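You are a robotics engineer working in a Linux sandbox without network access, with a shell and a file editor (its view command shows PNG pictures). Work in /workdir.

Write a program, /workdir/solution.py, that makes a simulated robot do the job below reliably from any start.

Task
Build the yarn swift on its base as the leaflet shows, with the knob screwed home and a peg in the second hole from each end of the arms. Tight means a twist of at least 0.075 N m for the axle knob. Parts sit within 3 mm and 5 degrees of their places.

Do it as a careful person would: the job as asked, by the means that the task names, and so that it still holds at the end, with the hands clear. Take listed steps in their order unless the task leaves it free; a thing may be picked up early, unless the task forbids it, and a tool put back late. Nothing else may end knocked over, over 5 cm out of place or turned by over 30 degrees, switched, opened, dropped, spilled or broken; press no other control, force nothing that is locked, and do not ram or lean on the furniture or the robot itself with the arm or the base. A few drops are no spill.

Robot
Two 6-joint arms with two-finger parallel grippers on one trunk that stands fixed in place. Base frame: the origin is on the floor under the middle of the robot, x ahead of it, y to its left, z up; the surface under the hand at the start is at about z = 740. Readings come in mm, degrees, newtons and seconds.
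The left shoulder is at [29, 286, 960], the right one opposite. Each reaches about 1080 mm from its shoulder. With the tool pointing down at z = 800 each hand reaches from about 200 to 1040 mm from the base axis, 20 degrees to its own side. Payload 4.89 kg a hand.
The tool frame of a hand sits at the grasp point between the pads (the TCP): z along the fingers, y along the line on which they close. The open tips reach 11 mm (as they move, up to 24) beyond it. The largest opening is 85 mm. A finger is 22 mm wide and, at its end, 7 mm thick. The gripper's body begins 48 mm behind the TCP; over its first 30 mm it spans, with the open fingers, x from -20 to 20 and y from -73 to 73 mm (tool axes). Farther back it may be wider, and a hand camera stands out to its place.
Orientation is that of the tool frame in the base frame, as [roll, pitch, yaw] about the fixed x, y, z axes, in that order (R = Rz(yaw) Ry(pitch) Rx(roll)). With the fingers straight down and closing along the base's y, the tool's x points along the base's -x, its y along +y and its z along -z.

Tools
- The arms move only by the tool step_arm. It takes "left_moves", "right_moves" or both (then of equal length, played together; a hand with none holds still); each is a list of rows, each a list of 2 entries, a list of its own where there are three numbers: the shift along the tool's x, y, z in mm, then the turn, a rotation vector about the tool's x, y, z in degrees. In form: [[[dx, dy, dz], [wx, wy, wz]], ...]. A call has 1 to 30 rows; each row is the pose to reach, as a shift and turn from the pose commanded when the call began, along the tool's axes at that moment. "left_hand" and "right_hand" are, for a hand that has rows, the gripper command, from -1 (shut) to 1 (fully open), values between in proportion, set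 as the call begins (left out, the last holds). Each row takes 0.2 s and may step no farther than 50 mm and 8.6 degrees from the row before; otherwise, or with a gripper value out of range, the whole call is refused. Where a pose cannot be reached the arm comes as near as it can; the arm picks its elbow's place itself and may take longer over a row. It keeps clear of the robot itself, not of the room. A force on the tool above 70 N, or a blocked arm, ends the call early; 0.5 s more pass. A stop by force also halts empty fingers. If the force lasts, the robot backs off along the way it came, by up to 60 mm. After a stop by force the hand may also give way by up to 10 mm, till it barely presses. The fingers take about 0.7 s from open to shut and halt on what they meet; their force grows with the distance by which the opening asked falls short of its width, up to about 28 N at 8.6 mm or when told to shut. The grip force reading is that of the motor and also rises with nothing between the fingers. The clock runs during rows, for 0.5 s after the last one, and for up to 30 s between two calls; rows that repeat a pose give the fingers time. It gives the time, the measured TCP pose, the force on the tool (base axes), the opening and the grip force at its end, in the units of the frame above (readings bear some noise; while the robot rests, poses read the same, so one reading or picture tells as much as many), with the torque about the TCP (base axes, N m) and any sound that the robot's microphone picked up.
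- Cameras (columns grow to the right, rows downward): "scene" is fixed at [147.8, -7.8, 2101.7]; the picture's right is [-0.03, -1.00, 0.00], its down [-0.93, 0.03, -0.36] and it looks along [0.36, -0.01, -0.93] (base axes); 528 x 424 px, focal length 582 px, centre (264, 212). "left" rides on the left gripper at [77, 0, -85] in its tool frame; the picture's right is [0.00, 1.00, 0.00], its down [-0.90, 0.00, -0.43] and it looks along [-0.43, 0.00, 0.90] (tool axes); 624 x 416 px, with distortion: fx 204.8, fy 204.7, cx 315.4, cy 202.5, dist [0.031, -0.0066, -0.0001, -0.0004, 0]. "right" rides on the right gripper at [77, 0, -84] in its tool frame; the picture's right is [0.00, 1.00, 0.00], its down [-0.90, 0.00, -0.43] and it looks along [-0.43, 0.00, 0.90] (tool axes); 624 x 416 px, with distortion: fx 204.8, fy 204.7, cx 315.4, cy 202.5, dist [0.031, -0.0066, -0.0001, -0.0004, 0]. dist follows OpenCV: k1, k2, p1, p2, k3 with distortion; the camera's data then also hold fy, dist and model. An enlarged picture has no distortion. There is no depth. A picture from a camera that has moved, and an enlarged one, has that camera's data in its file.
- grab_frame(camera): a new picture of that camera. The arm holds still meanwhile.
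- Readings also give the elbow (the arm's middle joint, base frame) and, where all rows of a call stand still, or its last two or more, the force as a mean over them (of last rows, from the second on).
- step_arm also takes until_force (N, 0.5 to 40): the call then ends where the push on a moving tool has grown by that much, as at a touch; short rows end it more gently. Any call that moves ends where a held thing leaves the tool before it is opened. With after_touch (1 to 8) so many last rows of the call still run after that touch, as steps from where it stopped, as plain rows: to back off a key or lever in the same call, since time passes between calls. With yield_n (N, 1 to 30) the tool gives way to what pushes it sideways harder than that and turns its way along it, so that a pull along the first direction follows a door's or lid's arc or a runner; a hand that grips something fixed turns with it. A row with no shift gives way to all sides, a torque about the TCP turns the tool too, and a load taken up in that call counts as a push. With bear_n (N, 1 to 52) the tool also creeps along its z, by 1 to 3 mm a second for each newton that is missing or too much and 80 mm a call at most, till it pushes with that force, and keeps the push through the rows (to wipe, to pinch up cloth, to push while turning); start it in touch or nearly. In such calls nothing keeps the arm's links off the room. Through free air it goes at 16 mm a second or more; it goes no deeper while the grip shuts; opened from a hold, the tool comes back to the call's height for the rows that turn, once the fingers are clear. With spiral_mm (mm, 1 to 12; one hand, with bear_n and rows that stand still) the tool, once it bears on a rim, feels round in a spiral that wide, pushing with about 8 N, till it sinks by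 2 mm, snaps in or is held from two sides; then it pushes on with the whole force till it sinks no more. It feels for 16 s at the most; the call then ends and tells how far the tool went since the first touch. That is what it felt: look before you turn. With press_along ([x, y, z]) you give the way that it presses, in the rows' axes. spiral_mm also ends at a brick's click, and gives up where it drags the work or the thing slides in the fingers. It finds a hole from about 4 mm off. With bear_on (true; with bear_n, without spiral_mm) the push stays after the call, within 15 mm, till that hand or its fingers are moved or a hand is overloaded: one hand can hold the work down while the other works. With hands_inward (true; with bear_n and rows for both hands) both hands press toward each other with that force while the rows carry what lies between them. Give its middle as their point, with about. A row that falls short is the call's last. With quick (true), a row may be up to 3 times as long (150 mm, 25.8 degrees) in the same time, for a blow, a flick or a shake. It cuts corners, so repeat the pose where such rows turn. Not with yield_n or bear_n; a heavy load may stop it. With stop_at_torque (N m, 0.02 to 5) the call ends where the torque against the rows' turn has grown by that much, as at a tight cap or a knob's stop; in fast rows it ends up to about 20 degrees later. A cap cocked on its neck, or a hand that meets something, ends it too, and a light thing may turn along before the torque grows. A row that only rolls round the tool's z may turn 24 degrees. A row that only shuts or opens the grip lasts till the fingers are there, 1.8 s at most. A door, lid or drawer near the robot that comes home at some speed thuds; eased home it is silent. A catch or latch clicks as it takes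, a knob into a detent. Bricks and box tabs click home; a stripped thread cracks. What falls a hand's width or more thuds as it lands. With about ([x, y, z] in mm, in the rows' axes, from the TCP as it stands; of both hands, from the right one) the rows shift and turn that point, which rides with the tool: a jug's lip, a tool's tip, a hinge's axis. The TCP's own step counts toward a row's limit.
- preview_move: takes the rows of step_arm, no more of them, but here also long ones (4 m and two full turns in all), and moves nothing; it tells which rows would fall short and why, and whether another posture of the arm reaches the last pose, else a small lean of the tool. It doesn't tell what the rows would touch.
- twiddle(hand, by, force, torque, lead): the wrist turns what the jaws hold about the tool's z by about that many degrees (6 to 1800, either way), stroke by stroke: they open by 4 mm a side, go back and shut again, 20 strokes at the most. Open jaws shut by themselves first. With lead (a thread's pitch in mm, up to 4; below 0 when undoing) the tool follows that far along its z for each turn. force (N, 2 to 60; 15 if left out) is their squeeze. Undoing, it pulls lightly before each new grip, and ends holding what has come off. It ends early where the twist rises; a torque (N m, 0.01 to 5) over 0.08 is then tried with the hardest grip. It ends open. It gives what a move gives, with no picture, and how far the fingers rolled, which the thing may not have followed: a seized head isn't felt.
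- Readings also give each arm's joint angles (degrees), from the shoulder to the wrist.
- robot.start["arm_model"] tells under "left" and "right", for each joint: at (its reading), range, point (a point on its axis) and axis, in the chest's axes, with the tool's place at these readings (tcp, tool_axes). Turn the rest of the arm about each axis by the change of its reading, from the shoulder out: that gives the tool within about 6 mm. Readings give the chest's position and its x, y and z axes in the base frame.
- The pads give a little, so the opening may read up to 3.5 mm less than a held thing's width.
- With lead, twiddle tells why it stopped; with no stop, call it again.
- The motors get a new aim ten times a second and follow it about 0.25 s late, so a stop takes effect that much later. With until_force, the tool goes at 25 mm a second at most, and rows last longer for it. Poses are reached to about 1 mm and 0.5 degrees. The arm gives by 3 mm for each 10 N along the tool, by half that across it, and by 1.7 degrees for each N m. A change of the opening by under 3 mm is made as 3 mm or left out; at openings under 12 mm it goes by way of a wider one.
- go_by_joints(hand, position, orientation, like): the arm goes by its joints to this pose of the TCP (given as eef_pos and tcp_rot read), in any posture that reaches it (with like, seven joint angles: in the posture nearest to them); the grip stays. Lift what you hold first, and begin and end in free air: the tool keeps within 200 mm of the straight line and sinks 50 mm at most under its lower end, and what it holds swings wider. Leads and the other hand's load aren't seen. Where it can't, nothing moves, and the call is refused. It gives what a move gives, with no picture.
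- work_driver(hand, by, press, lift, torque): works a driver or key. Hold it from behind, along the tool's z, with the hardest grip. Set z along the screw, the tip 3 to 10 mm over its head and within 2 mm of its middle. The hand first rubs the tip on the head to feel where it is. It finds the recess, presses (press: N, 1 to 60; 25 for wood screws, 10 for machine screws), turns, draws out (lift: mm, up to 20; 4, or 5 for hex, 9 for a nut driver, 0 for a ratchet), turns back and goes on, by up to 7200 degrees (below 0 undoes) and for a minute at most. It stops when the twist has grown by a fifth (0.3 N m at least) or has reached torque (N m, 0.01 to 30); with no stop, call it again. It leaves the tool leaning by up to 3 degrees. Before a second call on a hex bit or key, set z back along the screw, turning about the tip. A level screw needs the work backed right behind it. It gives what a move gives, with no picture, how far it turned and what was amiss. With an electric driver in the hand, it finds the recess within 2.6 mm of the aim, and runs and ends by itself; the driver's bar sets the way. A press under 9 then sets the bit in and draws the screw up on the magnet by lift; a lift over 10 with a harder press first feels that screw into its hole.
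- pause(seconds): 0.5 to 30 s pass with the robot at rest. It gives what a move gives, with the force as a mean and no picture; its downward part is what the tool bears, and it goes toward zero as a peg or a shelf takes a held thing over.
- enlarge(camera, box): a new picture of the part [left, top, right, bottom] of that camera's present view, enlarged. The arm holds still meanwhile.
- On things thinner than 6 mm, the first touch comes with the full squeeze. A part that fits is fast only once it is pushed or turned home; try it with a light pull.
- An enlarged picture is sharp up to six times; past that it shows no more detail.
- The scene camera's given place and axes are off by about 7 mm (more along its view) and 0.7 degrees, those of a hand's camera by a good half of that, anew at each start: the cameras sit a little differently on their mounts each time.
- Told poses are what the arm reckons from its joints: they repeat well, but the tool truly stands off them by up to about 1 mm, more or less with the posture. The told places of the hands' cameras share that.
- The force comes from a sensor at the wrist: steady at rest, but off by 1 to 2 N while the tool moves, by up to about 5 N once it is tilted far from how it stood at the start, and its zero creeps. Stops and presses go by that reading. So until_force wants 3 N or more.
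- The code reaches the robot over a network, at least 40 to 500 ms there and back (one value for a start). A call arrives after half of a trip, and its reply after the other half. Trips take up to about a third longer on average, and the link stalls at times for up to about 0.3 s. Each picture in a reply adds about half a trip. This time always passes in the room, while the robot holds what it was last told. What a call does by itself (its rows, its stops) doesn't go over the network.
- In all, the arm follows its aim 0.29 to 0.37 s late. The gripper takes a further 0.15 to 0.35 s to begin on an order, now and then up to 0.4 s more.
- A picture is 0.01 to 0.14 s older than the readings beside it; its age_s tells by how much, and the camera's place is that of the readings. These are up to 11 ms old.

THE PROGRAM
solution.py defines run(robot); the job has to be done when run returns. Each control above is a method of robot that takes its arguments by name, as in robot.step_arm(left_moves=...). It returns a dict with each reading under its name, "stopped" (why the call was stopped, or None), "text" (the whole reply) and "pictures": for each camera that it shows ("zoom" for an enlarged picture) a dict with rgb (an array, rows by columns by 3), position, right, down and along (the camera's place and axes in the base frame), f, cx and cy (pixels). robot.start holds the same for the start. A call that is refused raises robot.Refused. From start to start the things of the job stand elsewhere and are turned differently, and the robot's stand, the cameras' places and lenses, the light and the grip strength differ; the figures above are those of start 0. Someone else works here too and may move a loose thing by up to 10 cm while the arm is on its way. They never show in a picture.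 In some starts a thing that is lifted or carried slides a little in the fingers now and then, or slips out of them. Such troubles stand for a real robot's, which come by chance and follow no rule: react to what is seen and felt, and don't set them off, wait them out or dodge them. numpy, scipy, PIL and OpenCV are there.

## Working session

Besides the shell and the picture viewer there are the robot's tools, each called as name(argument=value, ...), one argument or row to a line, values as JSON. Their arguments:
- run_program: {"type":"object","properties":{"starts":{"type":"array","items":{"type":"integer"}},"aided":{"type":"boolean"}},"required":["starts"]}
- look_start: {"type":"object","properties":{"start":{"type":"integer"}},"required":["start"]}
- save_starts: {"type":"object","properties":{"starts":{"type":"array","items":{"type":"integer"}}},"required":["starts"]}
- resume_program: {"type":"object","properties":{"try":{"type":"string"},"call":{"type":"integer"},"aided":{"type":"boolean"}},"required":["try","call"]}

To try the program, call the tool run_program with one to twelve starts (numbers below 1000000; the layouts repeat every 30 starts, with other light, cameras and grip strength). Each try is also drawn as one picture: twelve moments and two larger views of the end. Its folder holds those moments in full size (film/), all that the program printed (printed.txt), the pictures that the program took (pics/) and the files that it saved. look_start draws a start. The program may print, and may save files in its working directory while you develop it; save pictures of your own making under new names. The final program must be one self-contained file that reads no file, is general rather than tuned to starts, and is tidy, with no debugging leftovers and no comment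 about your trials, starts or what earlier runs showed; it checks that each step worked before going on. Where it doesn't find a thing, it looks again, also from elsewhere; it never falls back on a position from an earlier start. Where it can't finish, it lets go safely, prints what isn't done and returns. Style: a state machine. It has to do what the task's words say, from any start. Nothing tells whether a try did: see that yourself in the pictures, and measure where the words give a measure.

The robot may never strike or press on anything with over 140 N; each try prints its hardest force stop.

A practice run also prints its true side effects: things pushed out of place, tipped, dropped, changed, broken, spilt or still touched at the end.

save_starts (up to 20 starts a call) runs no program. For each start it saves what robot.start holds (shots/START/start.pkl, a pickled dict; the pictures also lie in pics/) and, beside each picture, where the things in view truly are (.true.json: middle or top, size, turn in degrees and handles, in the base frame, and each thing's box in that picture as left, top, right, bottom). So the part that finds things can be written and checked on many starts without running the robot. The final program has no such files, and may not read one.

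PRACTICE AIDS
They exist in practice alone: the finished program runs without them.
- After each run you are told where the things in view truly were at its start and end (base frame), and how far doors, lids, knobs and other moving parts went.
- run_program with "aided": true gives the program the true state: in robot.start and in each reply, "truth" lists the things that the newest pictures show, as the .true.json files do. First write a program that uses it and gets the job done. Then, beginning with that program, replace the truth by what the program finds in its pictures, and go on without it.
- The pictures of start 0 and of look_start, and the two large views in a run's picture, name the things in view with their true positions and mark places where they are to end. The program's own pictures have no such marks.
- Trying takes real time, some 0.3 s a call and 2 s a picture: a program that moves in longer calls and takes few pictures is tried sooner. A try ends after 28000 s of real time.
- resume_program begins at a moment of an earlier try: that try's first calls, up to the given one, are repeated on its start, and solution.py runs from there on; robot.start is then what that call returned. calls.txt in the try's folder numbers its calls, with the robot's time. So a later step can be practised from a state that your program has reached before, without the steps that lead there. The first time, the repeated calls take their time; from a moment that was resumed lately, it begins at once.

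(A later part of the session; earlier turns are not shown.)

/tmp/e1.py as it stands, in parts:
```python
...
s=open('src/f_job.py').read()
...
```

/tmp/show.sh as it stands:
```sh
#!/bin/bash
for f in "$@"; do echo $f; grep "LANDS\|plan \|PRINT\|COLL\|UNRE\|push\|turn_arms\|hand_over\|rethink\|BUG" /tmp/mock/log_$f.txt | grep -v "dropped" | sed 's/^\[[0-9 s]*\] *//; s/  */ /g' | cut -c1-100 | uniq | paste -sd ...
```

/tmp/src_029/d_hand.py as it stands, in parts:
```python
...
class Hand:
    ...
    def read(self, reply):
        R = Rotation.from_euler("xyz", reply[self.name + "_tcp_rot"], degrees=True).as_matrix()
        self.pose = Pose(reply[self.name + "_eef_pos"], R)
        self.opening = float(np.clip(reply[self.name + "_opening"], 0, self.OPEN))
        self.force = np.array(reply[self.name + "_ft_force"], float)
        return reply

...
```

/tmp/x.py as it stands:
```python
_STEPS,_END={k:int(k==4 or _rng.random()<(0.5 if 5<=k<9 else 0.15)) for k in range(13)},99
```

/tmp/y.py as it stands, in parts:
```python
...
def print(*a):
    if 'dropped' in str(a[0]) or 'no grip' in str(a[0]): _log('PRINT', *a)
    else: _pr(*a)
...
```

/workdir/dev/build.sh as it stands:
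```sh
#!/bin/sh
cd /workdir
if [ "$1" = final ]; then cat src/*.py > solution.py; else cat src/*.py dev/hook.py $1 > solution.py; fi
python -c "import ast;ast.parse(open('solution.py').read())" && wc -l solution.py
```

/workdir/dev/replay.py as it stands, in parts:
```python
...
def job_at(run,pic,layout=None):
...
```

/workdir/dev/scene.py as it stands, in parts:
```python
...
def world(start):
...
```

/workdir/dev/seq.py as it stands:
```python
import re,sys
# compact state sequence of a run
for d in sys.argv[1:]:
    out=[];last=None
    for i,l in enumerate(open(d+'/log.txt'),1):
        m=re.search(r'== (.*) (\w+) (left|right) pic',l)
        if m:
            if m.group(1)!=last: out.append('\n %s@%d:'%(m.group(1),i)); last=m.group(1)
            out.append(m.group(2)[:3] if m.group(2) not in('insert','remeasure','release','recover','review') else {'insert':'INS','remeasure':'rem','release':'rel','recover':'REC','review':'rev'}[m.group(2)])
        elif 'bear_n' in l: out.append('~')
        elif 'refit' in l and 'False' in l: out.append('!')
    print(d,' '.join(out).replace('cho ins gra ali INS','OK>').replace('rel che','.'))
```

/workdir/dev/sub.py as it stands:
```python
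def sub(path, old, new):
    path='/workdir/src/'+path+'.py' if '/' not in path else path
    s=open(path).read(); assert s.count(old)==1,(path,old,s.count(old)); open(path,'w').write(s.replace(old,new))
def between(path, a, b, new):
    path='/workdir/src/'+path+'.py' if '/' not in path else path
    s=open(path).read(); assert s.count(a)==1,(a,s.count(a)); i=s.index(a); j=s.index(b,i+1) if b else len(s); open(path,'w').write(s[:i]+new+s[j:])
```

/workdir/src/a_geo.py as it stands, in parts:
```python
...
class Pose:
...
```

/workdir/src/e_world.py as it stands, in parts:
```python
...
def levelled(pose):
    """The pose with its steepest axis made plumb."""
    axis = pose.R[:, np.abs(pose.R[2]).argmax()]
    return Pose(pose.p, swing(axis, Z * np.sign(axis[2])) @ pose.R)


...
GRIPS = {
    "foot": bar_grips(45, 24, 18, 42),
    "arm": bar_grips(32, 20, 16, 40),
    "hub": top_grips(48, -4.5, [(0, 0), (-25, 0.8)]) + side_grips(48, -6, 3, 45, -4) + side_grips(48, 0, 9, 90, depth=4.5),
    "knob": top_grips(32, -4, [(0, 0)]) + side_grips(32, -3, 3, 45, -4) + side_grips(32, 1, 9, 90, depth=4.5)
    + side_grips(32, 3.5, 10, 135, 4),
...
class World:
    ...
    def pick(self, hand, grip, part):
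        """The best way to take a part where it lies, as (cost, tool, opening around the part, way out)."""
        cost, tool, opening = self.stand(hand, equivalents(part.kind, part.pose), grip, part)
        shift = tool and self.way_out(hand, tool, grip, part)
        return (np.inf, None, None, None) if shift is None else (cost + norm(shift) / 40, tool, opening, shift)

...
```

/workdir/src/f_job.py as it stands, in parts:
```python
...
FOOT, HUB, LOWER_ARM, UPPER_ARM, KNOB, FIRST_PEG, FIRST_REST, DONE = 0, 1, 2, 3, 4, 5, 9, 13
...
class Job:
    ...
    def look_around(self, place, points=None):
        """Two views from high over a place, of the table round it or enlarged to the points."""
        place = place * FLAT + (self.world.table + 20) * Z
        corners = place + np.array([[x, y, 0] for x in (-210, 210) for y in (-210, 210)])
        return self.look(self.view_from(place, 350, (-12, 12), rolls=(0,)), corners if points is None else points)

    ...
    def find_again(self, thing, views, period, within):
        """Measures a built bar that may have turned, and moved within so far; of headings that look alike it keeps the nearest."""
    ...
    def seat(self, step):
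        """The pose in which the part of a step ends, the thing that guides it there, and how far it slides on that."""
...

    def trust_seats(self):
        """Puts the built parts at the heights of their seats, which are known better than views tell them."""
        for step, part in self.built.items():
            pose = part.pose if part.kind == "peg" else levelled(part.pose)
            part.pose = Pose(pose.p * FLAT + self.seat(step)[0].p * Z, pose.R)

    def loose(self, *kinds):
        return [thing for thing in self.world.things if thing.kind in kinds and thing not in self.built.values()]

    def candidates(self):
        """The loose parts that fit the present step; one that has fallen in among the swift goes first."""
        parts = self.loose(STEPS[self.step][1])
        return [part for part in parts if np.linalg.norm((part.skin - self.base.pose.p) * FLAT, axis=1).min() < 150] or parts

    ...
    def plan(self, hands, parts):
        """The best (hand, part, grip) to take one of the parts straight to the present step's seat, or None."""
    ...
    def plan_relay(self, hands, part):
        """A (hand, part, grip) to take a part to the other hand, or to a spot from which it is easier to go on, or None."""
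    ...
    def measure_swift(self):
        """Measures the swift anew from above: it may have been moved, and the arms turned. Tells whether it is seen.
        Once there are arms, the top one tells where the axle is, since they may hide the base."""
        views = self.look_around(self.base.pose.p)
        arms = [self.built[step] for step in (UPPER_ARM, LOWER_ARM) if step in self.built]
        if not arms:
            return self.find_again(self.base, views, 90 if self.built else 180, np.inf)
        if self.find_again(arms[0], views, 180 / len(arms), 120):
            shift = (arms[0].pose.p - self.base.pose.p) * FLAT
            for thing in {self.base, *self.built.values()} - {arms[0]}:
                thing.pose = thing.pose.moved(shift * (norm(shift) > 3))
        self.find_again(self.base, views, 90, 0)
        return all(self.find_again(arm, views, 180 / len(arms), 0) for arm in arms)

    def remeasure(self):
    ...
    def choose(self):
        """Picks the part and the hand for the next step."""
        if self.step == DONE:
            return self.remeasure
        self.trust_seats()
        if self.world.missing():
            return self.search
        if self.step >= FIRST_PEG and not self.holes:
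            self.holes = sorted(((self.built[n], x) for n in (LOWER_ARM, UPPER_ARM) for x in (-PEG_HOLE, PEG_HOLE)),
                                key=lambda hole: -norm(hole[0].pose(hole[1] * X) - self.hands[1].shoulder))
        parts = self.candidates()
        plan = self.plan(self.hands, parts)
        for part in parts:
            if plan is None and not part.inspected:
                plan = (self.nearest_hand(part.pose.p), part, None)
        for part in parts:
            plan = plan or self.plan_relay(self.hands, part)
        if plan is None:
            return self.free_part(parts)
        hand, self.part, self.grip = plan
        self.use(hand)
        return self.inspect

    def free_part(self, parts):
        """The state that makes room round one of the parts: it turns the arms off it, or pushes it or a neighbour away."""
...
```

```bash
cd /workdir && grep -n "review\|last look\|PRINT" runs/029_start184/log.txt | tail -n 20; cat /tmp/lg.sh; cat dev/hook.py
```

```text
65:[140 285s] PRINT lower arm: dropped
98:[196 406s] PRINT upper arm: dropped
153:[283 598s] PRINT knob: dropped
203:[348 875s] PRINT peg 1: dropped
259:[433 1016s] PRINT peg 3: dropped
313:[517 1186s] PRINT peg 4: dropped
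410:[673 1516s] == last look choose right pic 231
411:[673 1516s] == last look remeasure right pic 231
414:[677 1524s] PRINT last look: the swift is not seen as it was built
415:[677 1524s] == last look recover right pic 233
416:[678 1528s] == last look remeasure right pic 233
423:[682 1532s] == last look review right pic 235
424:[682 1532s] == last look turn_arms right pic 235
428:[691 1558s] == last look remeasure right pic 236
435:[695 1565s] == last look review right pic 238
445:[708 1594s] PRINT yarn rest 2: the part is no longer in its place
471:[745 1677s] == last look choose left pic 255
472:[745 1677s] == last look remeasure left pic 255
479:[749 1685s] == last look review left pic 257
489:[754 1698s] PRINT The yarn swift is built.
#!/bin/bash
# run from-pattern lines
awk "/$2/{f=1} f" /workdir/runs/$1/log.txt | sed 's/\[0\.[0-9]*, 0\.[0-9., ]*\] //; s/  */ /g; s/ T \[[-0-9., ]*\]//' | grep -v "refit \(base\|arm\) True s[0-9.]* n[0-9]* \[[0-9. ]*\] y[-0-9.]* ax[^]]*\]v\? d \[ \?-\?0\. *0\?[0-9]\? " | cut -c1-200 | head -${3:-60}


# ======================= dev hook (not part of the final program)
import sys as _sys, pickle as _pk, time as _tm, traceback as _tb, builtins as _bi
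np.set_printoptions(precision=2, suppress=True, linewidth=200)
_VERB = False; _LOG = []; _SHOTS = []; _ST = dict(calls=0, truth={}, state='', clock=0, job=None)
_N = {'cross foot':'foot','swift hub':'hub','swift arm':'arm','skein peg':'peg','yarn rest':'rest','axle knob':'knob','swift base':'base','arm board':'arm tray','fittings board':'fittings tray'}
def _log(*a): _LOG.append('[%d %.0fs] ' % (_ST['calls'], _ST['clock']) + ' '.join(str(x) for x in a))
def _ps(p): return '%s y%.1f ax%s%s' % (p.p, p.yaw, np.round(np.degrees(p.axis[:2]), 1), 'v' if p.axis[2] < 0 else '')
def _tr(kind, p):
    c = [t for t in _ST['truth'].get(kind, [])]
    if not c: return ''
    t = min(c, key=lambda t: norm(np.array(t['centre']) - p))
    return 'T%s y%s t%s' % (np.round(p - np.array(t['centre']) + (34 * Z if kind == 'base' else 0), 1), t['yaw'], t['tilt'])
class _Robot:
    def __init__(s, r):
        s.r = r; s.start = dict(r.start); s.Refused = r.Refused
        if not {'left', 'right'} <= set(s.start.get('pictures', {})):
            s.start.update(r.pause(seconds=0.5)); s.start['pictures'] = {h: r.grab_frame(camera=h)['pictures'][h] for h in ('left', 'right')}
        s.start.setdefault('arm_model', {'left': {'point': [[60, 420, 0]]}, 'right': {'point': [[60, -420, 0]]}})
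    def __getattr__(s, name):
        f = getattr(s.r, name)
        def g(**kw):
            _ST['calls'] += 1
            try: r = f(**kw)
            except Exception as e:
                _log('REFUSED', name, e); raise
            _ST['clock'] = r.get('clock', _ST['clock'])
            if r.get('truth'):
                d = {}
                for t in r['truth']: d.setdefault(_N.get(t['name']), []).append(t)
                _ST['truth'].update(d)
            h = kw.get('hand') or kw.get('camera') or ('left' if 'left_moves' in kw else 'right' if 'right_moves' in kw else _ST['job'].hand.name)
            extra = [l for l in r['text'].split('\n') if l and not l.startswith(('left', 'right', 'chest', 'clock', 'stopped', 'picture', 'hardest'))] if name not in ('enlarge', 'grab_frame') else []
            if r['stopped'] or extra or any(k in kw for k in ('until_force', 'bear_n')):
                _log('  .', name, {k: v for k, v in kw.items() if 'moves' not in k}, r[h + '_eef_pos'], 'F', r[h + '_ft_force'], 'T', r[h + '_wrist_torque'], 'op', r[h + '_opening'], (r['stopped'] or '')[:60], extra or '')
            if name in ('enlarge', 'grab_frame'):
                H = [x for x in _ST['job'].hands if x.name == h][0]
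                pic = dict(r['pictures']['zoom' if name == 'enlarge' else h])
                pic['jpg'] = cv2.imencode('.jpg', pic.pop('rgb'), [1, 97, cv2.IMWRITE_JPEG_SAMPLING_FACTOR, cv2.IMWRITE_JPEG_SAMPLING_FACTOR_444])[1]
                tp = camera_pose(pic) @ H.eye.inv()
                if _VERB: _log('    pic creep', tp.p - H.pose.p, 'vs aim', tp.p - H.aim.p, turn_of(tp.R @ H.aim.R.T))
                pic.update(pose=(tp.p, tp.R), opening=H.opening, hand=h, tag='%s/%s' % (_ST['job'].step_name, _ST['state']), truth=r.get('truth'),
                           mount=(H.mount.p, H.mount.R), cast=H.cast, world=[(t.kind, t.pose.p, t.pose.R) for t in _ST['job'].world.things], hold=H.load and (H.load.kind, H.hold.p, H.hold.R))
                _SHOTS.append(pic)
            return r
        return g
def _wrap(cls, name, after=None, state=False):
    if not hasattr(cls, name): return
    f = getattr(cls, name)
    def g(s, *a, **k):
        if state: _ST['state'] = name; _log('==', s.step_name, name, s.hand.name, 'pic', len(_SHOTS))
        old = after and after(s, a, None, None)
        r = f(s, *a, **k)
        if after: after(s, a, r, old or True)
        return r
    g.__name__ = name
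    setattr(cls, name, g)
_FITS = []
_fp = fit_pose
def fit_pose(*a, **k):
    f = _fp(*a, **k); _FITS.append(f); return f
def _refit(s, a, r, old):
    if old is None: _FITS.clear(); return a[0].pose
    f = ([f for f in _FITS if f.pose is a[0].pose] or [max(_FITS, key=lambda f: f.score)])[0]
    _log('  refit', a[0].kind, r, 's%.2f n%d' % (f.score, f.points), [round(x.score, 2) for x in _FITS] if len(_FITS) > 1 else '', _ps(f.pose), 'd', f.pose.p - old.p, _tr(a[0].kind, f.pose.p))
def _hold(s, a, r, old):
    if old is None: _FITS.clear(); return s.hand.hold
    h = s.hand; f = max(_FITS[1:] or _FITS, key=lambda f: f.score); w = h.pose.inv() @ f.pose
    _log('  hold s%.2f/%.2f' % (_FITS[0].score, f.score), h.hold.p, 'd', h.hold.p - old.p, turn_of(h.hold.R @ old.R.T), 'alt', w.p - old.p, turn_of(w.R @ old.R.T), _tr(h.load.kind, (h.pose @ h.hold).p))
def _cal(s, a, r, old):
    if old is None: _FITS.clear(); return
    _log('  calibrate', r, [round(f.score, 2) for f in _FITS], _ps(a[0].pose), s.hand.mount.p, turn_of(s.hand.mount.R), 'cast', s.hand.cast)
def _plan(s, a, r, old):
    if old is not None and r and _ST['state'] == 'inspect': _log('  plan', r[0].name, r[1].kind, _ps(r[1].pose), 'grip', GRIPS[r[1].kind].index(r[2]))
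def _stock(s, a, r, old):
    if old is None: return [list(s.things)]
    _log('  stock', '; '.join('%s %s' % (t.kind, _ps(t.pose)) for t in s.things if t not in old[0]))
def _susp(s, a, r, old):
    if old is not None: _log('  suspects', a[1], '; '.join(_ps(t.pose) for t in r[:4]), 'TRUTH', [(t['centre'], t['yaw'], t['tilt']) for t in _ST['truth'].get(a[1], [])])
_wrap(World, 'suspects', _susp)
def _leaf(s, a, r, old):
    if old is not None: _log('  leaflet', [_ps(t.pose) for t in s.of_kind('leaflet')])
_wrap(World, 'find_leaflet', _leaf)
def _settle(s, a, r, old):
    if old is None: return [_ST['calls']]
    _log('  settle x%d' % (_ST['calls'] - old[0]), 'goal', a[0].p, 'miss', s.pose.p - a[0].p, turn_of(s.pose.R @ a[0].R.T), 'slack/roll', np.array(s.posture(s.pose)))
_wrap(Job, 'refit', _refit); _wrap(Job, 'measure_hold', _hold); _wrap(Job, 'calibrate', _cal); _wrap(Job, 'plan', _plan); _wrap(Job, 'plan_relay', _plan); _wrap(World, 'take_stock', _stock); _wrap(Hand, 'settle_at', _settle)
for _n in 'survey choose inspect search grasp align insert screw release check recover finish give_up set_down turn_arms review hand_over push take_stock remeasure reach_knob rethink'.split(): _wrap(Job, _n, state=True)
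def print(*a):
    if _sys.exception() and not isinstance(_sys.exception(), Trouble): _log('BUG', _tb.format_exc()); _bi.print('BUG', _tb.format_exc()[-400:])
    _log('PRINT', *a); _bi.print(*[str(x)[:150] for x in a])
def run(robot):
    t = _tm.time(); job = _ST['job'] = Job(_Robot(robot))
    try:
        if '_custom' in globals(): _custom(job)
        else: job.run()
    except Exception: _log(_tb.format_exc()); _bi.print(_tb.format_exc()[-600:])
    finally:
        _log('real %.0f s cpu %.0f s pics %d' % (_tm.time() - t, _tm.process_time(), len(_SHOTS)))
        open('log.txt', 'w').write('\n'.join(_LOG) + '\n'); _pk.dump(_SHOTS, open('shots.pkl', 'wb'))
```

```bash
cd /workdir && sed -n 405,450p runs/029_start184/log.txt | sed 's/  */ /g' | cut -c1-230
```

```text
[665 1498s] == yarn rest 4 insert right pic 229
[666 1504s] . step_arm {'until_force': 5} [582.7, 94.4, 842.4] F [0.6, 0.8, 3.2] T [-0.12, -0.01, 0.1] op 37.7 stopped in row 27 (right hand): the force on the tool change 
[666 1504s] == yarn rest 4 release right pic 229
[669 1510s] == yarn rest 4 check right pic 229
[673 1516s] refit rest True s0.70 n278 [0.7, 0.7] [571.22 99.97 826.62] y2.7 ax[-0. -0.] d [-1.16 1.46 0.5 ] T[-0.8 -1. 0.6] y-92.0 t0
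[673 1516s] == last look choose right pic 231
[673 1516s] == last look remeasure right pic 231
[677 1524s] refit base True s0.43 n182 [0.28, 0.18, 0.23, 0.43, 0.23, 0.24, 0.23, 0.21, 0.17, 0.2] [702.53 99.1 753.04] y89.3 ax[-0. -0.] d [-0.29 -2.81 0.05] T[-0.5 -0.9 1. ] y-91.0 t0
[677 1524s] refit base False s0.41 n175 [702.55 99.27 753.06] y89.2 ax[-0. -0.] d [0.02 0.17 0.02] T[-0.5 -0.7 1.1] y-91.0 t0
[677 1524s] PRINT last look: the swift is not seen as it was built
[677 1524s] == last look recover right pic 233
[678 1528s] == last look remeasure right pic 233
[682 1532s] refit base True s0.45 n179 [0.28, 0.27, 0.18, 0.45, 0.22, 0.19, 0.22, 0.19, 0.16, 0.21] [702.59 99.99 752.7 ] y89.2 ax[-0. 0.] d [ 0.06 0.89 -0.34] T[-0.4 -0. 0.7] y-91.0 t0
[682 1532s] refit base True s0.43 n178 [702.6 100. 752.52] y89.2 ax[-0. 0.] d [ 0.01 0.02 -0.17] T[-0.4 0. 0.5] y-91.0 t0
[682 1532s] refit arm True s0.54 n681 [0.54, 0.54, 0.54, 0.54, 0.27, 0.18, 0.19, 0.19, 0.16, 0.15] [701.5 100.92 811.03] y-90.0 ax[-0.1 -0.2]v d [-0.74 1.26 2.38] T[-0.5 -0.1 2. ] y0.0 t0
[682 1532s] refit arm True s0.54 n686 [701.49 101.12 811.07] y-90.0 ax[-0.1 -0.3]v d [-0.01 0.2 0.04] T[-0.5 0.1 2.1] y0.0 t0
[682 1532s] refit arm True s0.59 n704 [0.59, 0.59, 0.59, 0.59, 0.24, 0.27, 0.21, 0.18, 0.18, 0.14] [701.94 100.03 809.74] y-179.6 ax[0.2 0.4] d [-0.17 1.1 1.09] T[-0.1 0. 0.7] y-90.0 t180
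[682 1532s] refit arm True s0.59 n705 [702.02 99.95 810.09] y-179.7 ax[0.1 0.4] d [ 0.08 -0.08 0.35] T[ 0. -0.1 1.1] y-90.0 t180
[682 1532s] == last look review right pic 235
[682 1532s] == last look turn_arms right pic 235
[684 1542s] refit arm True s0.56 n129 [702.16 99.91 810.16] y-179.7 ax[-0. 0.4] d [ 0.14 -0.04 0.07] T[ 0.2 -0.1 1.2] y-90.0 t180
[685 1545s] . step_arm {'until_force': 7} [774.9, 100.0, 829.2] F [0.2, -0.3, -0.5] T [0.04, 0.03, 0.03] op 50.4 
[688 1553s] . step_arm {'until_force': 8} [752.9, 48.1, 829.5] F [1.4, -0.5, -1.1] T [0.14, -0.01, -0.04] op 31.9 
[691 1558s] == last look remeasure right pic 236
[695 1565s] refit base True s0.68 n234 [0.24, 0.2, 0.21, 0.68, 0.48, 0.47, 0.21, 0.16, 0.15, 0.15] [702.64 99.8 752.02] y89.2 ax[-0. -0.] d [ 0.05 -0.2 -0.51] T[-0.4 -0.2 0. ] y-91.0 t0
[695 1565s] refit base True s0.68 n234 [702.66 99.8 751.94] y89.2 ax[-0. -0.] d [ 0.02 -0. -0.08] T[-0.3 -0.2 -0.1] y-91.0 t0
[695 1565s] refit arm True s0.56 n672 [0.56, 0.56, 0.56, 0.56, 0.22, 0.56, 0.17, 0.18, 0.14, 0.16] [701.92 100.34 811. ] y-134.3 ax[0.2 0.2]v d [-0.77 -1.04 0.52] T[-0.1 0.3 2. ] y-46.0 t0
[695 1565s] refit arm True s0.56 n662 [701.93 100.36 811.05] y-134.3 ax[0.2 0.2]v d [0.01 0.01 0.05] T[-0.1 0.4 2.1] y-46.0 t0
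[695 1565s] refit arm True s0.58 n804 [0.58, 0.58, 0.58, 0.58, 0.35, 0.22, 0.2, 0.19, 0.17, 0.15] [702.12 99.93 809.9 ] y134.1 ax[0. 0.] d [-0.16 -0.11 0.33] T[ 0.1 -0.1 0.9] y-46.0 t0
[695 1565s] refit arm True s0.60 n802 [702.05 99.98 809.92] y134.1 ax[-0. 0.] d [-0.07 0.05 0.02] T[ 0. -0. 0.9] y-46.0 t0
[695 1565s] == last look review right pic 238
[699 1573s] refit knob True s0.55 n218 [0.56, 0.55] [702.47 99.87 830.7 ] y89.3 ax[-0. -0.] d [-0.23 0.34 1.64] T[-0.5 -0.1 0.7] y-40.0 t0
[699 1573s] refit peg True s0.71 n162 [0.72, 0.71] [793.53 7.18 858.14] y-34.5 ax[-0. -0.1] d [ 0.89 -0.69 1.08] T[0.5 0.2 0.1] y-102.0 t0
[699 1573s] refit peg False s0.72 n17 [0.72, 0.72] [794.84 194.07 857.16] y-37.0 ax[-0. -0.] d [0.81 4.86 0.1 ] T[ 1.8 1.1 -0.8] y-101.0 t0
[703 1582s] refit peg True s0.82 n116 [0.82, 0.82] [792.75 192.55 858.77] y-36.9 ax[ 0. -0.] d [-1.27 3.34 1.71] T[-0.2 -0.4 0.8] y-101.0 t0
[703 1582s] refit peg True s0.62 n166 [0.63, 0.62] [611.63 7.05 858.28] y-43.5 ax[0. 0.1] d [0.92 2.4 1.22] T[ 0.6 -1. 0.3] y-123.0 t0
[703 1582s] refit peg True s0.60 n180 [0.6, 0.6] [611.72 194. 858.24] y-44.4 ax[0. 0.] d [3.32 4.04 0.52] T[-0.3 0. 0.2] y145.0 t0
[703 1582s] refit rest True s0.53 n304 [0.54, 0.53] [792.96 7.84 827.36] y-38.0 ax[-0. -0.] d [2.65 1.74 2.3 ] T[-0. -0.2 1.4] y-30.0 t0
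[703 1582s] refit rest False s0.26 n73 [0.26, 0.24] [796.81 183.48 824.93] y-37.3 ax[-1. -4.] d [ 1.25 -3.8 -0.13] T[ 4.8 -9.5 -1.1] y79.0 t0
[708 1594s] refit rest True s0.69 n264 [0.69, 0.69] [792.04 192.58 827.31] y-38.9 ax[0. 0.] d [-3.52 5.31 2.25] T[ 0. -0.4 1.3] y79.0 t0
[708 1594s] PRINT yarn rest 2: the part is no longer in its place
[708 1594s] == yarn rest 2 recover right pic 244
[712 1602s] == yarn rest 2 remeasure right pic 244
[716 1610s] refit base True s0.69 n232 [0.23, 0.22, 0.21, 0.69, 0.49, 0.47, 0.18, 0.17, 0.15, 0.17] [702.45 99.75 752.04] y89.2 ax[-0. -0.] d [-0.21 -0.05 0.11] T[-0.5 -0.3 0. ] y-91.0 t0
[716 1610s] refit base True s0.69 n232 [702.45 99.75 752.07] y89.2 ax[-0. -0.] d [-0.01 0. 0.02] T[-0.6 -0.2 0.1] y-91.0 t0
[716 1610s] refit arm True s0.58 n663 [0.58, 0.58, 0.58, 0.58, 0.16, 0.58, 0.15, 0.16, 0.14, 0.15] [701.58 100. 810.39] y-134.4 ax[0. 0.2]v d [-0.17 -0.34 -0.8 ] T[-0.4 -0. 1.4] y-46.0 t0
```

```bash
cd /workdir && cat > /tmp/e.py <<'EOF'
exec(open('dev/sub.py').read())
between('f_job','    def trust_seats(self):','    def loose(self','''    def trust_seats(self):
        """Puts the built parts on their seats, which are known better than views tell them."""
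        for step, part in sorted(self.built.items()):
            part.pose = Pose(self.seat(step)[0].p, (part.pose if part.kind == "peg" else levelled(part.pose)).R)

''')
sub('f_job','''        return all(self.find_again(arm, views, 180 / len(arms), 0) for arm in arms)
''','''        found = [(arm, arm.pose) for arm in arms if self.find_again(arm, views, 180 / len(arms), 0)]
        for arm, pose in found:
            arm.pose = pose
        return len(found) == len(arms)
''')
sub('f_job','''        Once there are arms, the top one tells where the axle is, since they may hide the base."""''','''        Once there are arms, the top one tells where the axle is, since they may hide the base.
        Their joint has some play, so each keeps the heading that is measured of it."""''')
sub('f_job','''        views = self.look_around(self.base.pose.p)
        for step in range(KNOB, DONE):''','''        self.trust_seats()
        views = self.look_around(self.base.pose.p)
        for step in range(KNOB, DONE):''')
EOF
python /tmp/e.py; cat dev/sub.py; grep -n "def trust_seats" -A8 src/f_job.py; cat /tmp/t2.py; cat dev/replay.py
```

```text
def sub(path, old, new):
    path='/workdir/src/'+path+'.py' if '/' not in path else path
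    s=open(path).read(); assert s.count(old)==1,(path,old,s.count(old)); open(path,'w').write(s.replace(old,new))
def between(path, a, b, new):
    path='/workdir/src/'+path+'.py' if '/' not in path else path
    s=open(path).read(); assert s.count(a)==1,(a,s.count(a)); i=s.index(a); j=s.index(b,i+1) if b else len(s); open(path,'w').write(s[:i]+new+s[j:])
213:    def trust_seats(self):
214-        """Puts the built parts on their seats, which are known better than views tell them."""
215-        for step, part in sorted(self.built.items()):
216-            part.pose = Pose(self.seat(step)[0].p, (part.pose if part.kind == "peg" else levelled(part.pose)).R)
217-
218-    def loose(self, *kinds):
219-        return [thing for thing in self.world.things if thing.kind in kinds and thing not in self.built.values()]
220-
221-    def candidates(self):
for f in ('vis','scene','replay'): exec(open('dev/%s.py'%f).read())
def report(J):
    part=[p for p in J.loose('peg')][0]
    print('part',ps(part.pose),'base',ps(J.base.pose),'arm yaw',J.built[2].pose.yaw,'hole',J.seat(J.step)[0].p)
    for J.swivel in range(-45,46,15):
        with J.arms_turned():
            picks=[(h.name[0],n) for h in J.hands for n,g in enumerate(GRIPS['peg']) if J.world.stand(h,equivalents('peg',part.pose),g,part)[1]]
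            print(J.swivel,'cov',J.world.covered(part),'picks',picks,'ways',[(h.name[0],GRIPS['peg'].index(g)) for c,h,g in J.ways_in(J.hands,part)])
J=job_at('029_start190',128); report(J)
J=job_at('029_start195',189); report(J)
V,_=load('029_start190',only=[150,151,152,153]); mont([Image.fromarray(np.clip(V[i].rgb,0,255).astype(np.uint8)) for i in (150,152)],2)
# exec after vis.py + scene.py: a Job with the world model of a picture of a run
def job_at(run,pic,layout=None):
    S=pickle.load(open(glob.glob('/workdir/runs/%s/shots.pkl'%run)[0],'rb'))
    layout=int(run.split('start')[1])%30 if layout is None else layout
    class R: start=pickle.load(open('/workdir/shots/%d/start.pkl'%layout,'rb')); Refused=KeyError
    J=Job(R); W=J.world
    W.things=[Thing(k,Pose(p,Rm)) for k,p,Rm in S[pic]['world']]
    J.base=W.of_kind('base')[0]; W.table=J.base.pose.p[2]-12; J.surveyed=True
    ax=J.base.pose.p
    def near(kind,z,r): return [t for t in W.of_kind(kind) if abs(t.pose.p[2]-z)<5 and abs(norm((t.pose.p-ax)[:2])-r)<8]
    for st,(k,z) in enumerate([('foot',752),('hub',781),('arm',809),('arm',809),('knob',830)]):
        c=[t for t in near(k,z,0) if k!='arm' or (t.pose.axis[2]>0)==(st==2)]
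        if c: J.built[st]=c[0]
    if 4 in J.built:
        holes=[(J.built[n],x) for n in (2,3) for x in (-130,130)]; pegs=near('peg',858,130)
        full=[(h,p) for h in holes for p in pegs if norm((h[0].pose(h[1]*X)-p.pose.p)[:2])<8]
        J.holes=[h for h,p in full]+[h for h in holes if h not in [h for h,p in full]]
        for n,(h,p) in enumerate(full): J.built[5+n]=p
        for n,(h,p) in enumerate(full):
            for r in near('rest',826,130):
                if norm((r.pose.p-p.pose.p)[:2])<5: J.built[9+n]=r
    for t in W.things: t.inspected=True
    return J
```

```bash
cd /workdir && cat > /tmp/t2.py <<'EOF'
for f in ('vis','scene','replay'): exec(open('dev/%s.py'%f).read())
import time
def report(J):
    parts=J.candidates()
    print('cands',[ps(p.pose) for p in parts],'base',ps(J.base.pose),'arm yaw',J.built[2].pose.yaw,'hole',J.seat(J.step)[0].p)
    t=time.time(); p=J.plan(J.hands,parts); print('plan',p and (p[0].name,GRIPS['peg'].index(p[2]),J.world.pick(p[0],p[2],p[1])[3]),time.time()-t)
    t=time.time(); p=J.plan_relay(J.hands,parts[0]); print('relay',p and (p[0].name,GRIPS['peg'].index(p[2]),J.world.pick(p[0],p[2],p[1])[3]),time.time()-t)
    t=time.time(); s=J.free_part(parts); print('free',s.__name__,J.swivel,time.time()-t)
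J=job_at('029_start190',128); report(J)
J=job_at('029_start195',189); report(J)
EOF
python /tmp/t2.py; python dev/seq.py runs/029_start190 runs/029_start195 runs/029_start181 | cut -c1-1500
```

```text
cands ['[760.43  84.43 749.22] yaw -70.40 ax [-14.37  55.42]'] base [801.78  -0.01 750.33] yaw 89.87 ax [-0. -0.] arm yaw 135.00972758974103 hole [709.51 -91.97 856.33]
plan None 0.5915899276733398
relay None 4.994251251220703
free turn_arms 15 0.6212506294250488
cands ['[718.32  26.29 749.75] yaw 70.71 ax [18.92 54.08]'] base [802.6  102.07 752.64] yaw 89.17 ax [-0.03 -0.  ] arm yaw 170.18989555838925 hole [778.65 -26.59 858.64]
plan None 0.7487094402313232
relay ('right', 18, array([0., 0., 0.])) 6.829081773757935
free turn_arms 15 6.875980854034424
runs/029_start190 
 cross foot@1: sur tak OK> ~ . 
 hub@28: OK> . 
 lower arm@45: OK> ~ . 
 upper arm@64: OK> ~ ~ . 
 knob@86: cho ins gra ali REC sea OK> scr ~ . 
 peg 1@131: rem OK> . 
 peg 2@155: cho ins gra ali REC sea OK> . 
 peg 3@194: cho ins gra ali REC sea OK> . 
 peg 4@233: cho ins cho tur rem cho pus sea ! cho ins cho tur rem cho pus sea cho ins cho pus sea cho ins cho pus sea cho ins cho pus sea cho ins cho pus sea cho ins cho pus sea cho ins cho pus sea cho ins cho pus sea cho ins cho pus sea cho ins cho pus sea giv
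runs/029_start195 
 cross foot@1: sur tak OK> . 
 hub@26: OK> ~ . 
 lower arm@45: OK> . 
 upper arm@62: OK> ~ ~ . 
 knob@84: cho ins gra ! ins ! sea cho ins gra set cho ins gra ali REC sea OK> scr ~ . 
 peg 1@157: rem cho ins gra ali REC sea OK> . 
 peg 2@203: OK> . 
 peg 3@220: cho ins gra ali REC sea OK> . 
 peg 4@259: cho ins gra set cho ins gra ali REC sea ! ! ! ! cho ins cho tur rem cho ins cho pus sea ! cho ins gra ali ! rem ! REC ali ! rem ! REC set cho ins ! sea ! cho ins cho tur ! rem ! REC rem ! REC rem ! REC rem ! REC rem ! REC rem ! REC rem ! REC rem ! REC rem ! REC rem ! REC rem ! REC rem ! REC rem ! REC rem ! REC rem ! REC rem ! REC rem OK> . 
 yarn rest 1@459: cho ins gra ali ! rem ! REC ali ! rem ! REC ali ! rem ! REC set cho ins gra ali ! rem ! REC ali ! rem ! REC ali ! rem ! REC set cho ins ! sea ! cho ins gra ali ! rem ! REC ali ! rem ali ! rem ali ! rem ali ! rem ali ! rem ali ! rem ali ! rem ali ! rem ali ! rem ali ! rem ali ! rem ali ! rem ali ! rem ali ! rem ali ! rem ali ! rem ali ! rem giv set
runs/029_start181 
 cross foot@1: sur tak OK> . 
 hub@26: OK> . 
 lower arm@43: cho ins gra ali REC sea cho ins gra han han ali INS . 
 upper arm@84: cho ins cho pus sea cho ins cho pus sea cho ins cho pus sea cho ins cho pus sea cho ins cho pus sea cho ins cho pus sea cho ins cho pus sea cho ins cho pus sea cho ins cho pus sea cho ins cho pus sea cho ins cho pus sea cho ins cho pus sea giv
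```

```bash
cd /workdir && cat dev/x_drop.py /tmp/x.py > /tmp/y.py; dev/build.sh /tmp/y.py; export STEPS="{0:1,1:1,3:1,4:1,5:1,6:1,7:1,8:1,10:1,12:1}"; (LIMIT=540 python dev/mock.py 13 3 > /tmp/m1.txt 2>&1 & LIMIT=540 python dev/mock.py 15 7 > /tmp/m2.txt 2>&1; wait); tail -n 3 /tmp/m1.txt /tmp/m2.txt; /tmp/show.sh 13_3 15_7 | cut -c1-3000; grep -c BUG /tmp/mock/log_13_3.txt /tmp/mock/log_15_7.txt
```

```text
2027 solution.py
==> /tmp/m1.txt <==
The yarn swift is built.
13 3 cpu 330 collisions 4 unreachable 0 set_down 5 turn 2 hand_over 0 push 4

==> /tmp/m2.txt <==
Not done: peg 4, yarn rest 1, yarn rest 2, yarn rest 3, yarn rest 4
15 7 cpu 157 collisions 6 unreachable 0 set_down 4 turn 0 hand_over 0 push 7
13_3
plan left foot [780. 333. 762.] y-6.0 ax[0. 0.] grip 0|LANDS foot [791.96 260.49 752.3 ] y172.4 ax[0. 0.]|plan left foot [791.96 260.49 752.3 ] y172.4 ax[0. 0.] grip 12|plan left hub [ 664. -234. 765.] y79.0 ax[0. 0.] grip 0|LANDS hub [ 650.03 -224.54 765.8 ] y55.2 ax[0. 0.]|plan left hub [ 650.03 -224.54 765.8 ] y55.2 ax[0. 0.] grip 0|plan left arm [805. 438. 758.] y5.0 ax[0. 0.] grip 0|plan left arm [799. 500. 758.] y5.0 ax[ 0. -0.]v grip 24|LANDS arm [827.57 539.75 758.3 ] y77.9 ax[0. 0.]v|plan left arm [827.57 539.75 758.3 ] y77.9 ax[0. 0.]v grip 24|plan right knob [ 658. -309. 758.] y0.0 ax[0. 0.] grip 0|plan left knob [641.05 -56.56 750. ] y90.0 ax[-0. 0.] grip 0|LANDS knob [663.5 -39.24 750.3 ] y65.5 ax[ 0. -0.]v|plan right knob [663.5 -39.24 750.3 ] y65.5 ax[ 0. -0.]v grip 6|plan right knob [ 676.05 -231.55 764. ] y-90.0 ax[57.3 0. ]v grip 1|plan left knob [641.05 -56.56 750. ] y-15.0 ax[-0. 0.] grip 0|COLLISION grasp arm -5|COLLISION grasp arm -4|COLLISION grasp arm -3|plan left peg [ 878. -144. 807.] y-86.0 ax[0. 0.] grip 2|LANDS peg [ 945.25 -136.91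 747.3 ] y-78.3 ax[ 11.6 -56.1]|plan right peg [ 887. -282. 807.] y-86.0 ax[0. 0.] grip 3|plan right peg [ 884. -236. 807.] y-86.0 ax[0. 0.] grip 1|LANDS peg [ 942.66 -248.37 755.3 ] y-70.2 ax[ 19.4 -53.9]|plan right peg [ 881. -190. 807.] y-86.0 ax[0. 0.] grip 1|plan right peg [ 942.66 -248.37 755.3 ] y-70.2 ax[ 19.4 -53.9] grip 4|LANDS peg [ 962.84 -283.82 747.3 ] y94.3 ax[-4.3 57.1]|== peg 3 push right pic 178|== peg 3 push right pic 188|== peg 3 turn_arms right pic 198|plan right peg [ 973.85 -312.64 747.3 ] y67.3 ax[22.1 52.9] grip 14|plan right peg [641.05 -21.56 747. ] y-148.4 ax[ 0. -57.3] grip 4|== peg 4 push right pic 214|== peg 4 push right pic 224|plan right peg [926.02 -31.04 747.3 ] y-105.4 ax[-15.2 -55.2] grip 4|LANDS peg [809.79 -76.56 747.3 ] y-25.6 ax[ 51.6 -24.8]|plan right peg [809.79 -76.56 747.3 ] y-25.6 ax[ 51.6 -24.8] grip 8|plan right peg [641.05 -21.55 747. ] y3.3 ax[ -0. -57.3] grip 4|plan left rest [ 707. -160. 755.] y-172.0 ax[0. 0.] grip 3|plan right rest [ 742. -262. 755.] y-86.0 ax[0. 0.] grip 3|LANDS rest [957.22 8.09 747.3 ] y-128.2 ax[0. 0.]|plan right rest [ 807. -246. 755.] y85.0 ax[0. 0.] grip 3|plan right rest [ 805. -178. 755.] y-86.0 ax[0. 0.] grip 3|plan right rest [957.22 8.09 747.3 ] y-128.2 ax[0. 0.] grip 3|LANDS rest [966.16 -63.02 747.3 ] y-129.7 ax[0. 0.]|plan right rest [966.16 -63.02 747.3 ] y-129.7 ax[0. 0.] grip 3|== last look turn_arms right pic 320|PRINT The yarn swift is built.
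15_7
plan left foot [751. 362. 760.] y-7.0 ax[0. 0.] grip 0|LANDS foot [615.04 114.52 752.3 ] y-137.8 ax[ 0. -0.]|plan left foot [615.04 114.52 752.3 ] y-137.8 ax[ 0. -0.] grip 0|plan left hub [ 665. -195. 765.] y-105.0 ax[0. 0.] grip 0|LANDS hub [ 663.37 -193.83 765.8 ] y47.2 ax[0. 0.]|plan left hub [ 663.37 -193.83 765.8 ] y47.2 ax[0. 0.] grip 0|plan left arm [799. 423. 758.] y-7.0 ax[0. 0.] grip 0|plan left arm [807. 486. 758.] y-7.0 ax[-0. -0.]v grip 24|LANDS arm [722.77 274.11 750.3 ] y-14.4 ax[ 0. -0.]v|plan left arm [722.77 274.11 750.3 ] y-14.4 ax[ 0. -0.]v grip 24|plan right knob [ 702. -303. 758.] y0.0 ax[0. 0.] grip 0|plan left knob [ 667.62 -185. 758. ] y15.0 ax[ 0. -0.] grip 0|LANDS knob [ 678.95 -183.94 758.3 ] y-21.5 ax[-0. -0.]v|plan right knob [ 678.95 -183.94 758.3 ] y-21.5 ax[-0. -0.]v grip 6|plan right knob [ 702.62 -220. 764. ] y-180.0 ax[-0. 57.3] grip 1|plan left knob [632.62 25. 750. ] y60.0 ax[0. 0.] grip 0|plan right peg [ 897. -289. 807.] y-90.0 ax[0. 0.] grip 3|LANDS peg [ 854.2 -237.53 755.3 ] y-86.2 ax[ 3.8 -57.2]|plan right peg [ 897. -243. 807.] y-90.0 ax[0. 0.] grip 3|plan right peg [ 897. -197. 807.] y-90.0 ax[0. 0.] grip 1|LANDS peg [871.34 -32.7 747.3 ] y67.2 ax[22.2 52.8]|plan right peg [871.34 -32.7 747.3 ] y67.2 ax[22.2 52.8] grip 14|plan right peg [ 897. -151. 807.] y-90.0 ax[0. 0.] grip 1|plan left peg [842.62 -80. 747. ] y-74.4 ax[-57.3 0. ] grip 5|LANDS peg [841.44 -50.14 747.3 ] y-151.9 ax[-50.6 -27. ]|plan left peg [841.44 -50.14 747.3 ] y-151.9 ax[-50.6 -27. ] grip 5|== peg 4 push right pic 191|COLLISION push rest -2|COLLISION push rest -4|COLLISION push rest -6|PRINT Not done: peg 4, yarn rest 1, yarn rest 2, yarn rest 3, yarn rest 4
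/tmp/mock/log_13_3.txt:0
/tmp/mock/log_15_7.txt:0
```

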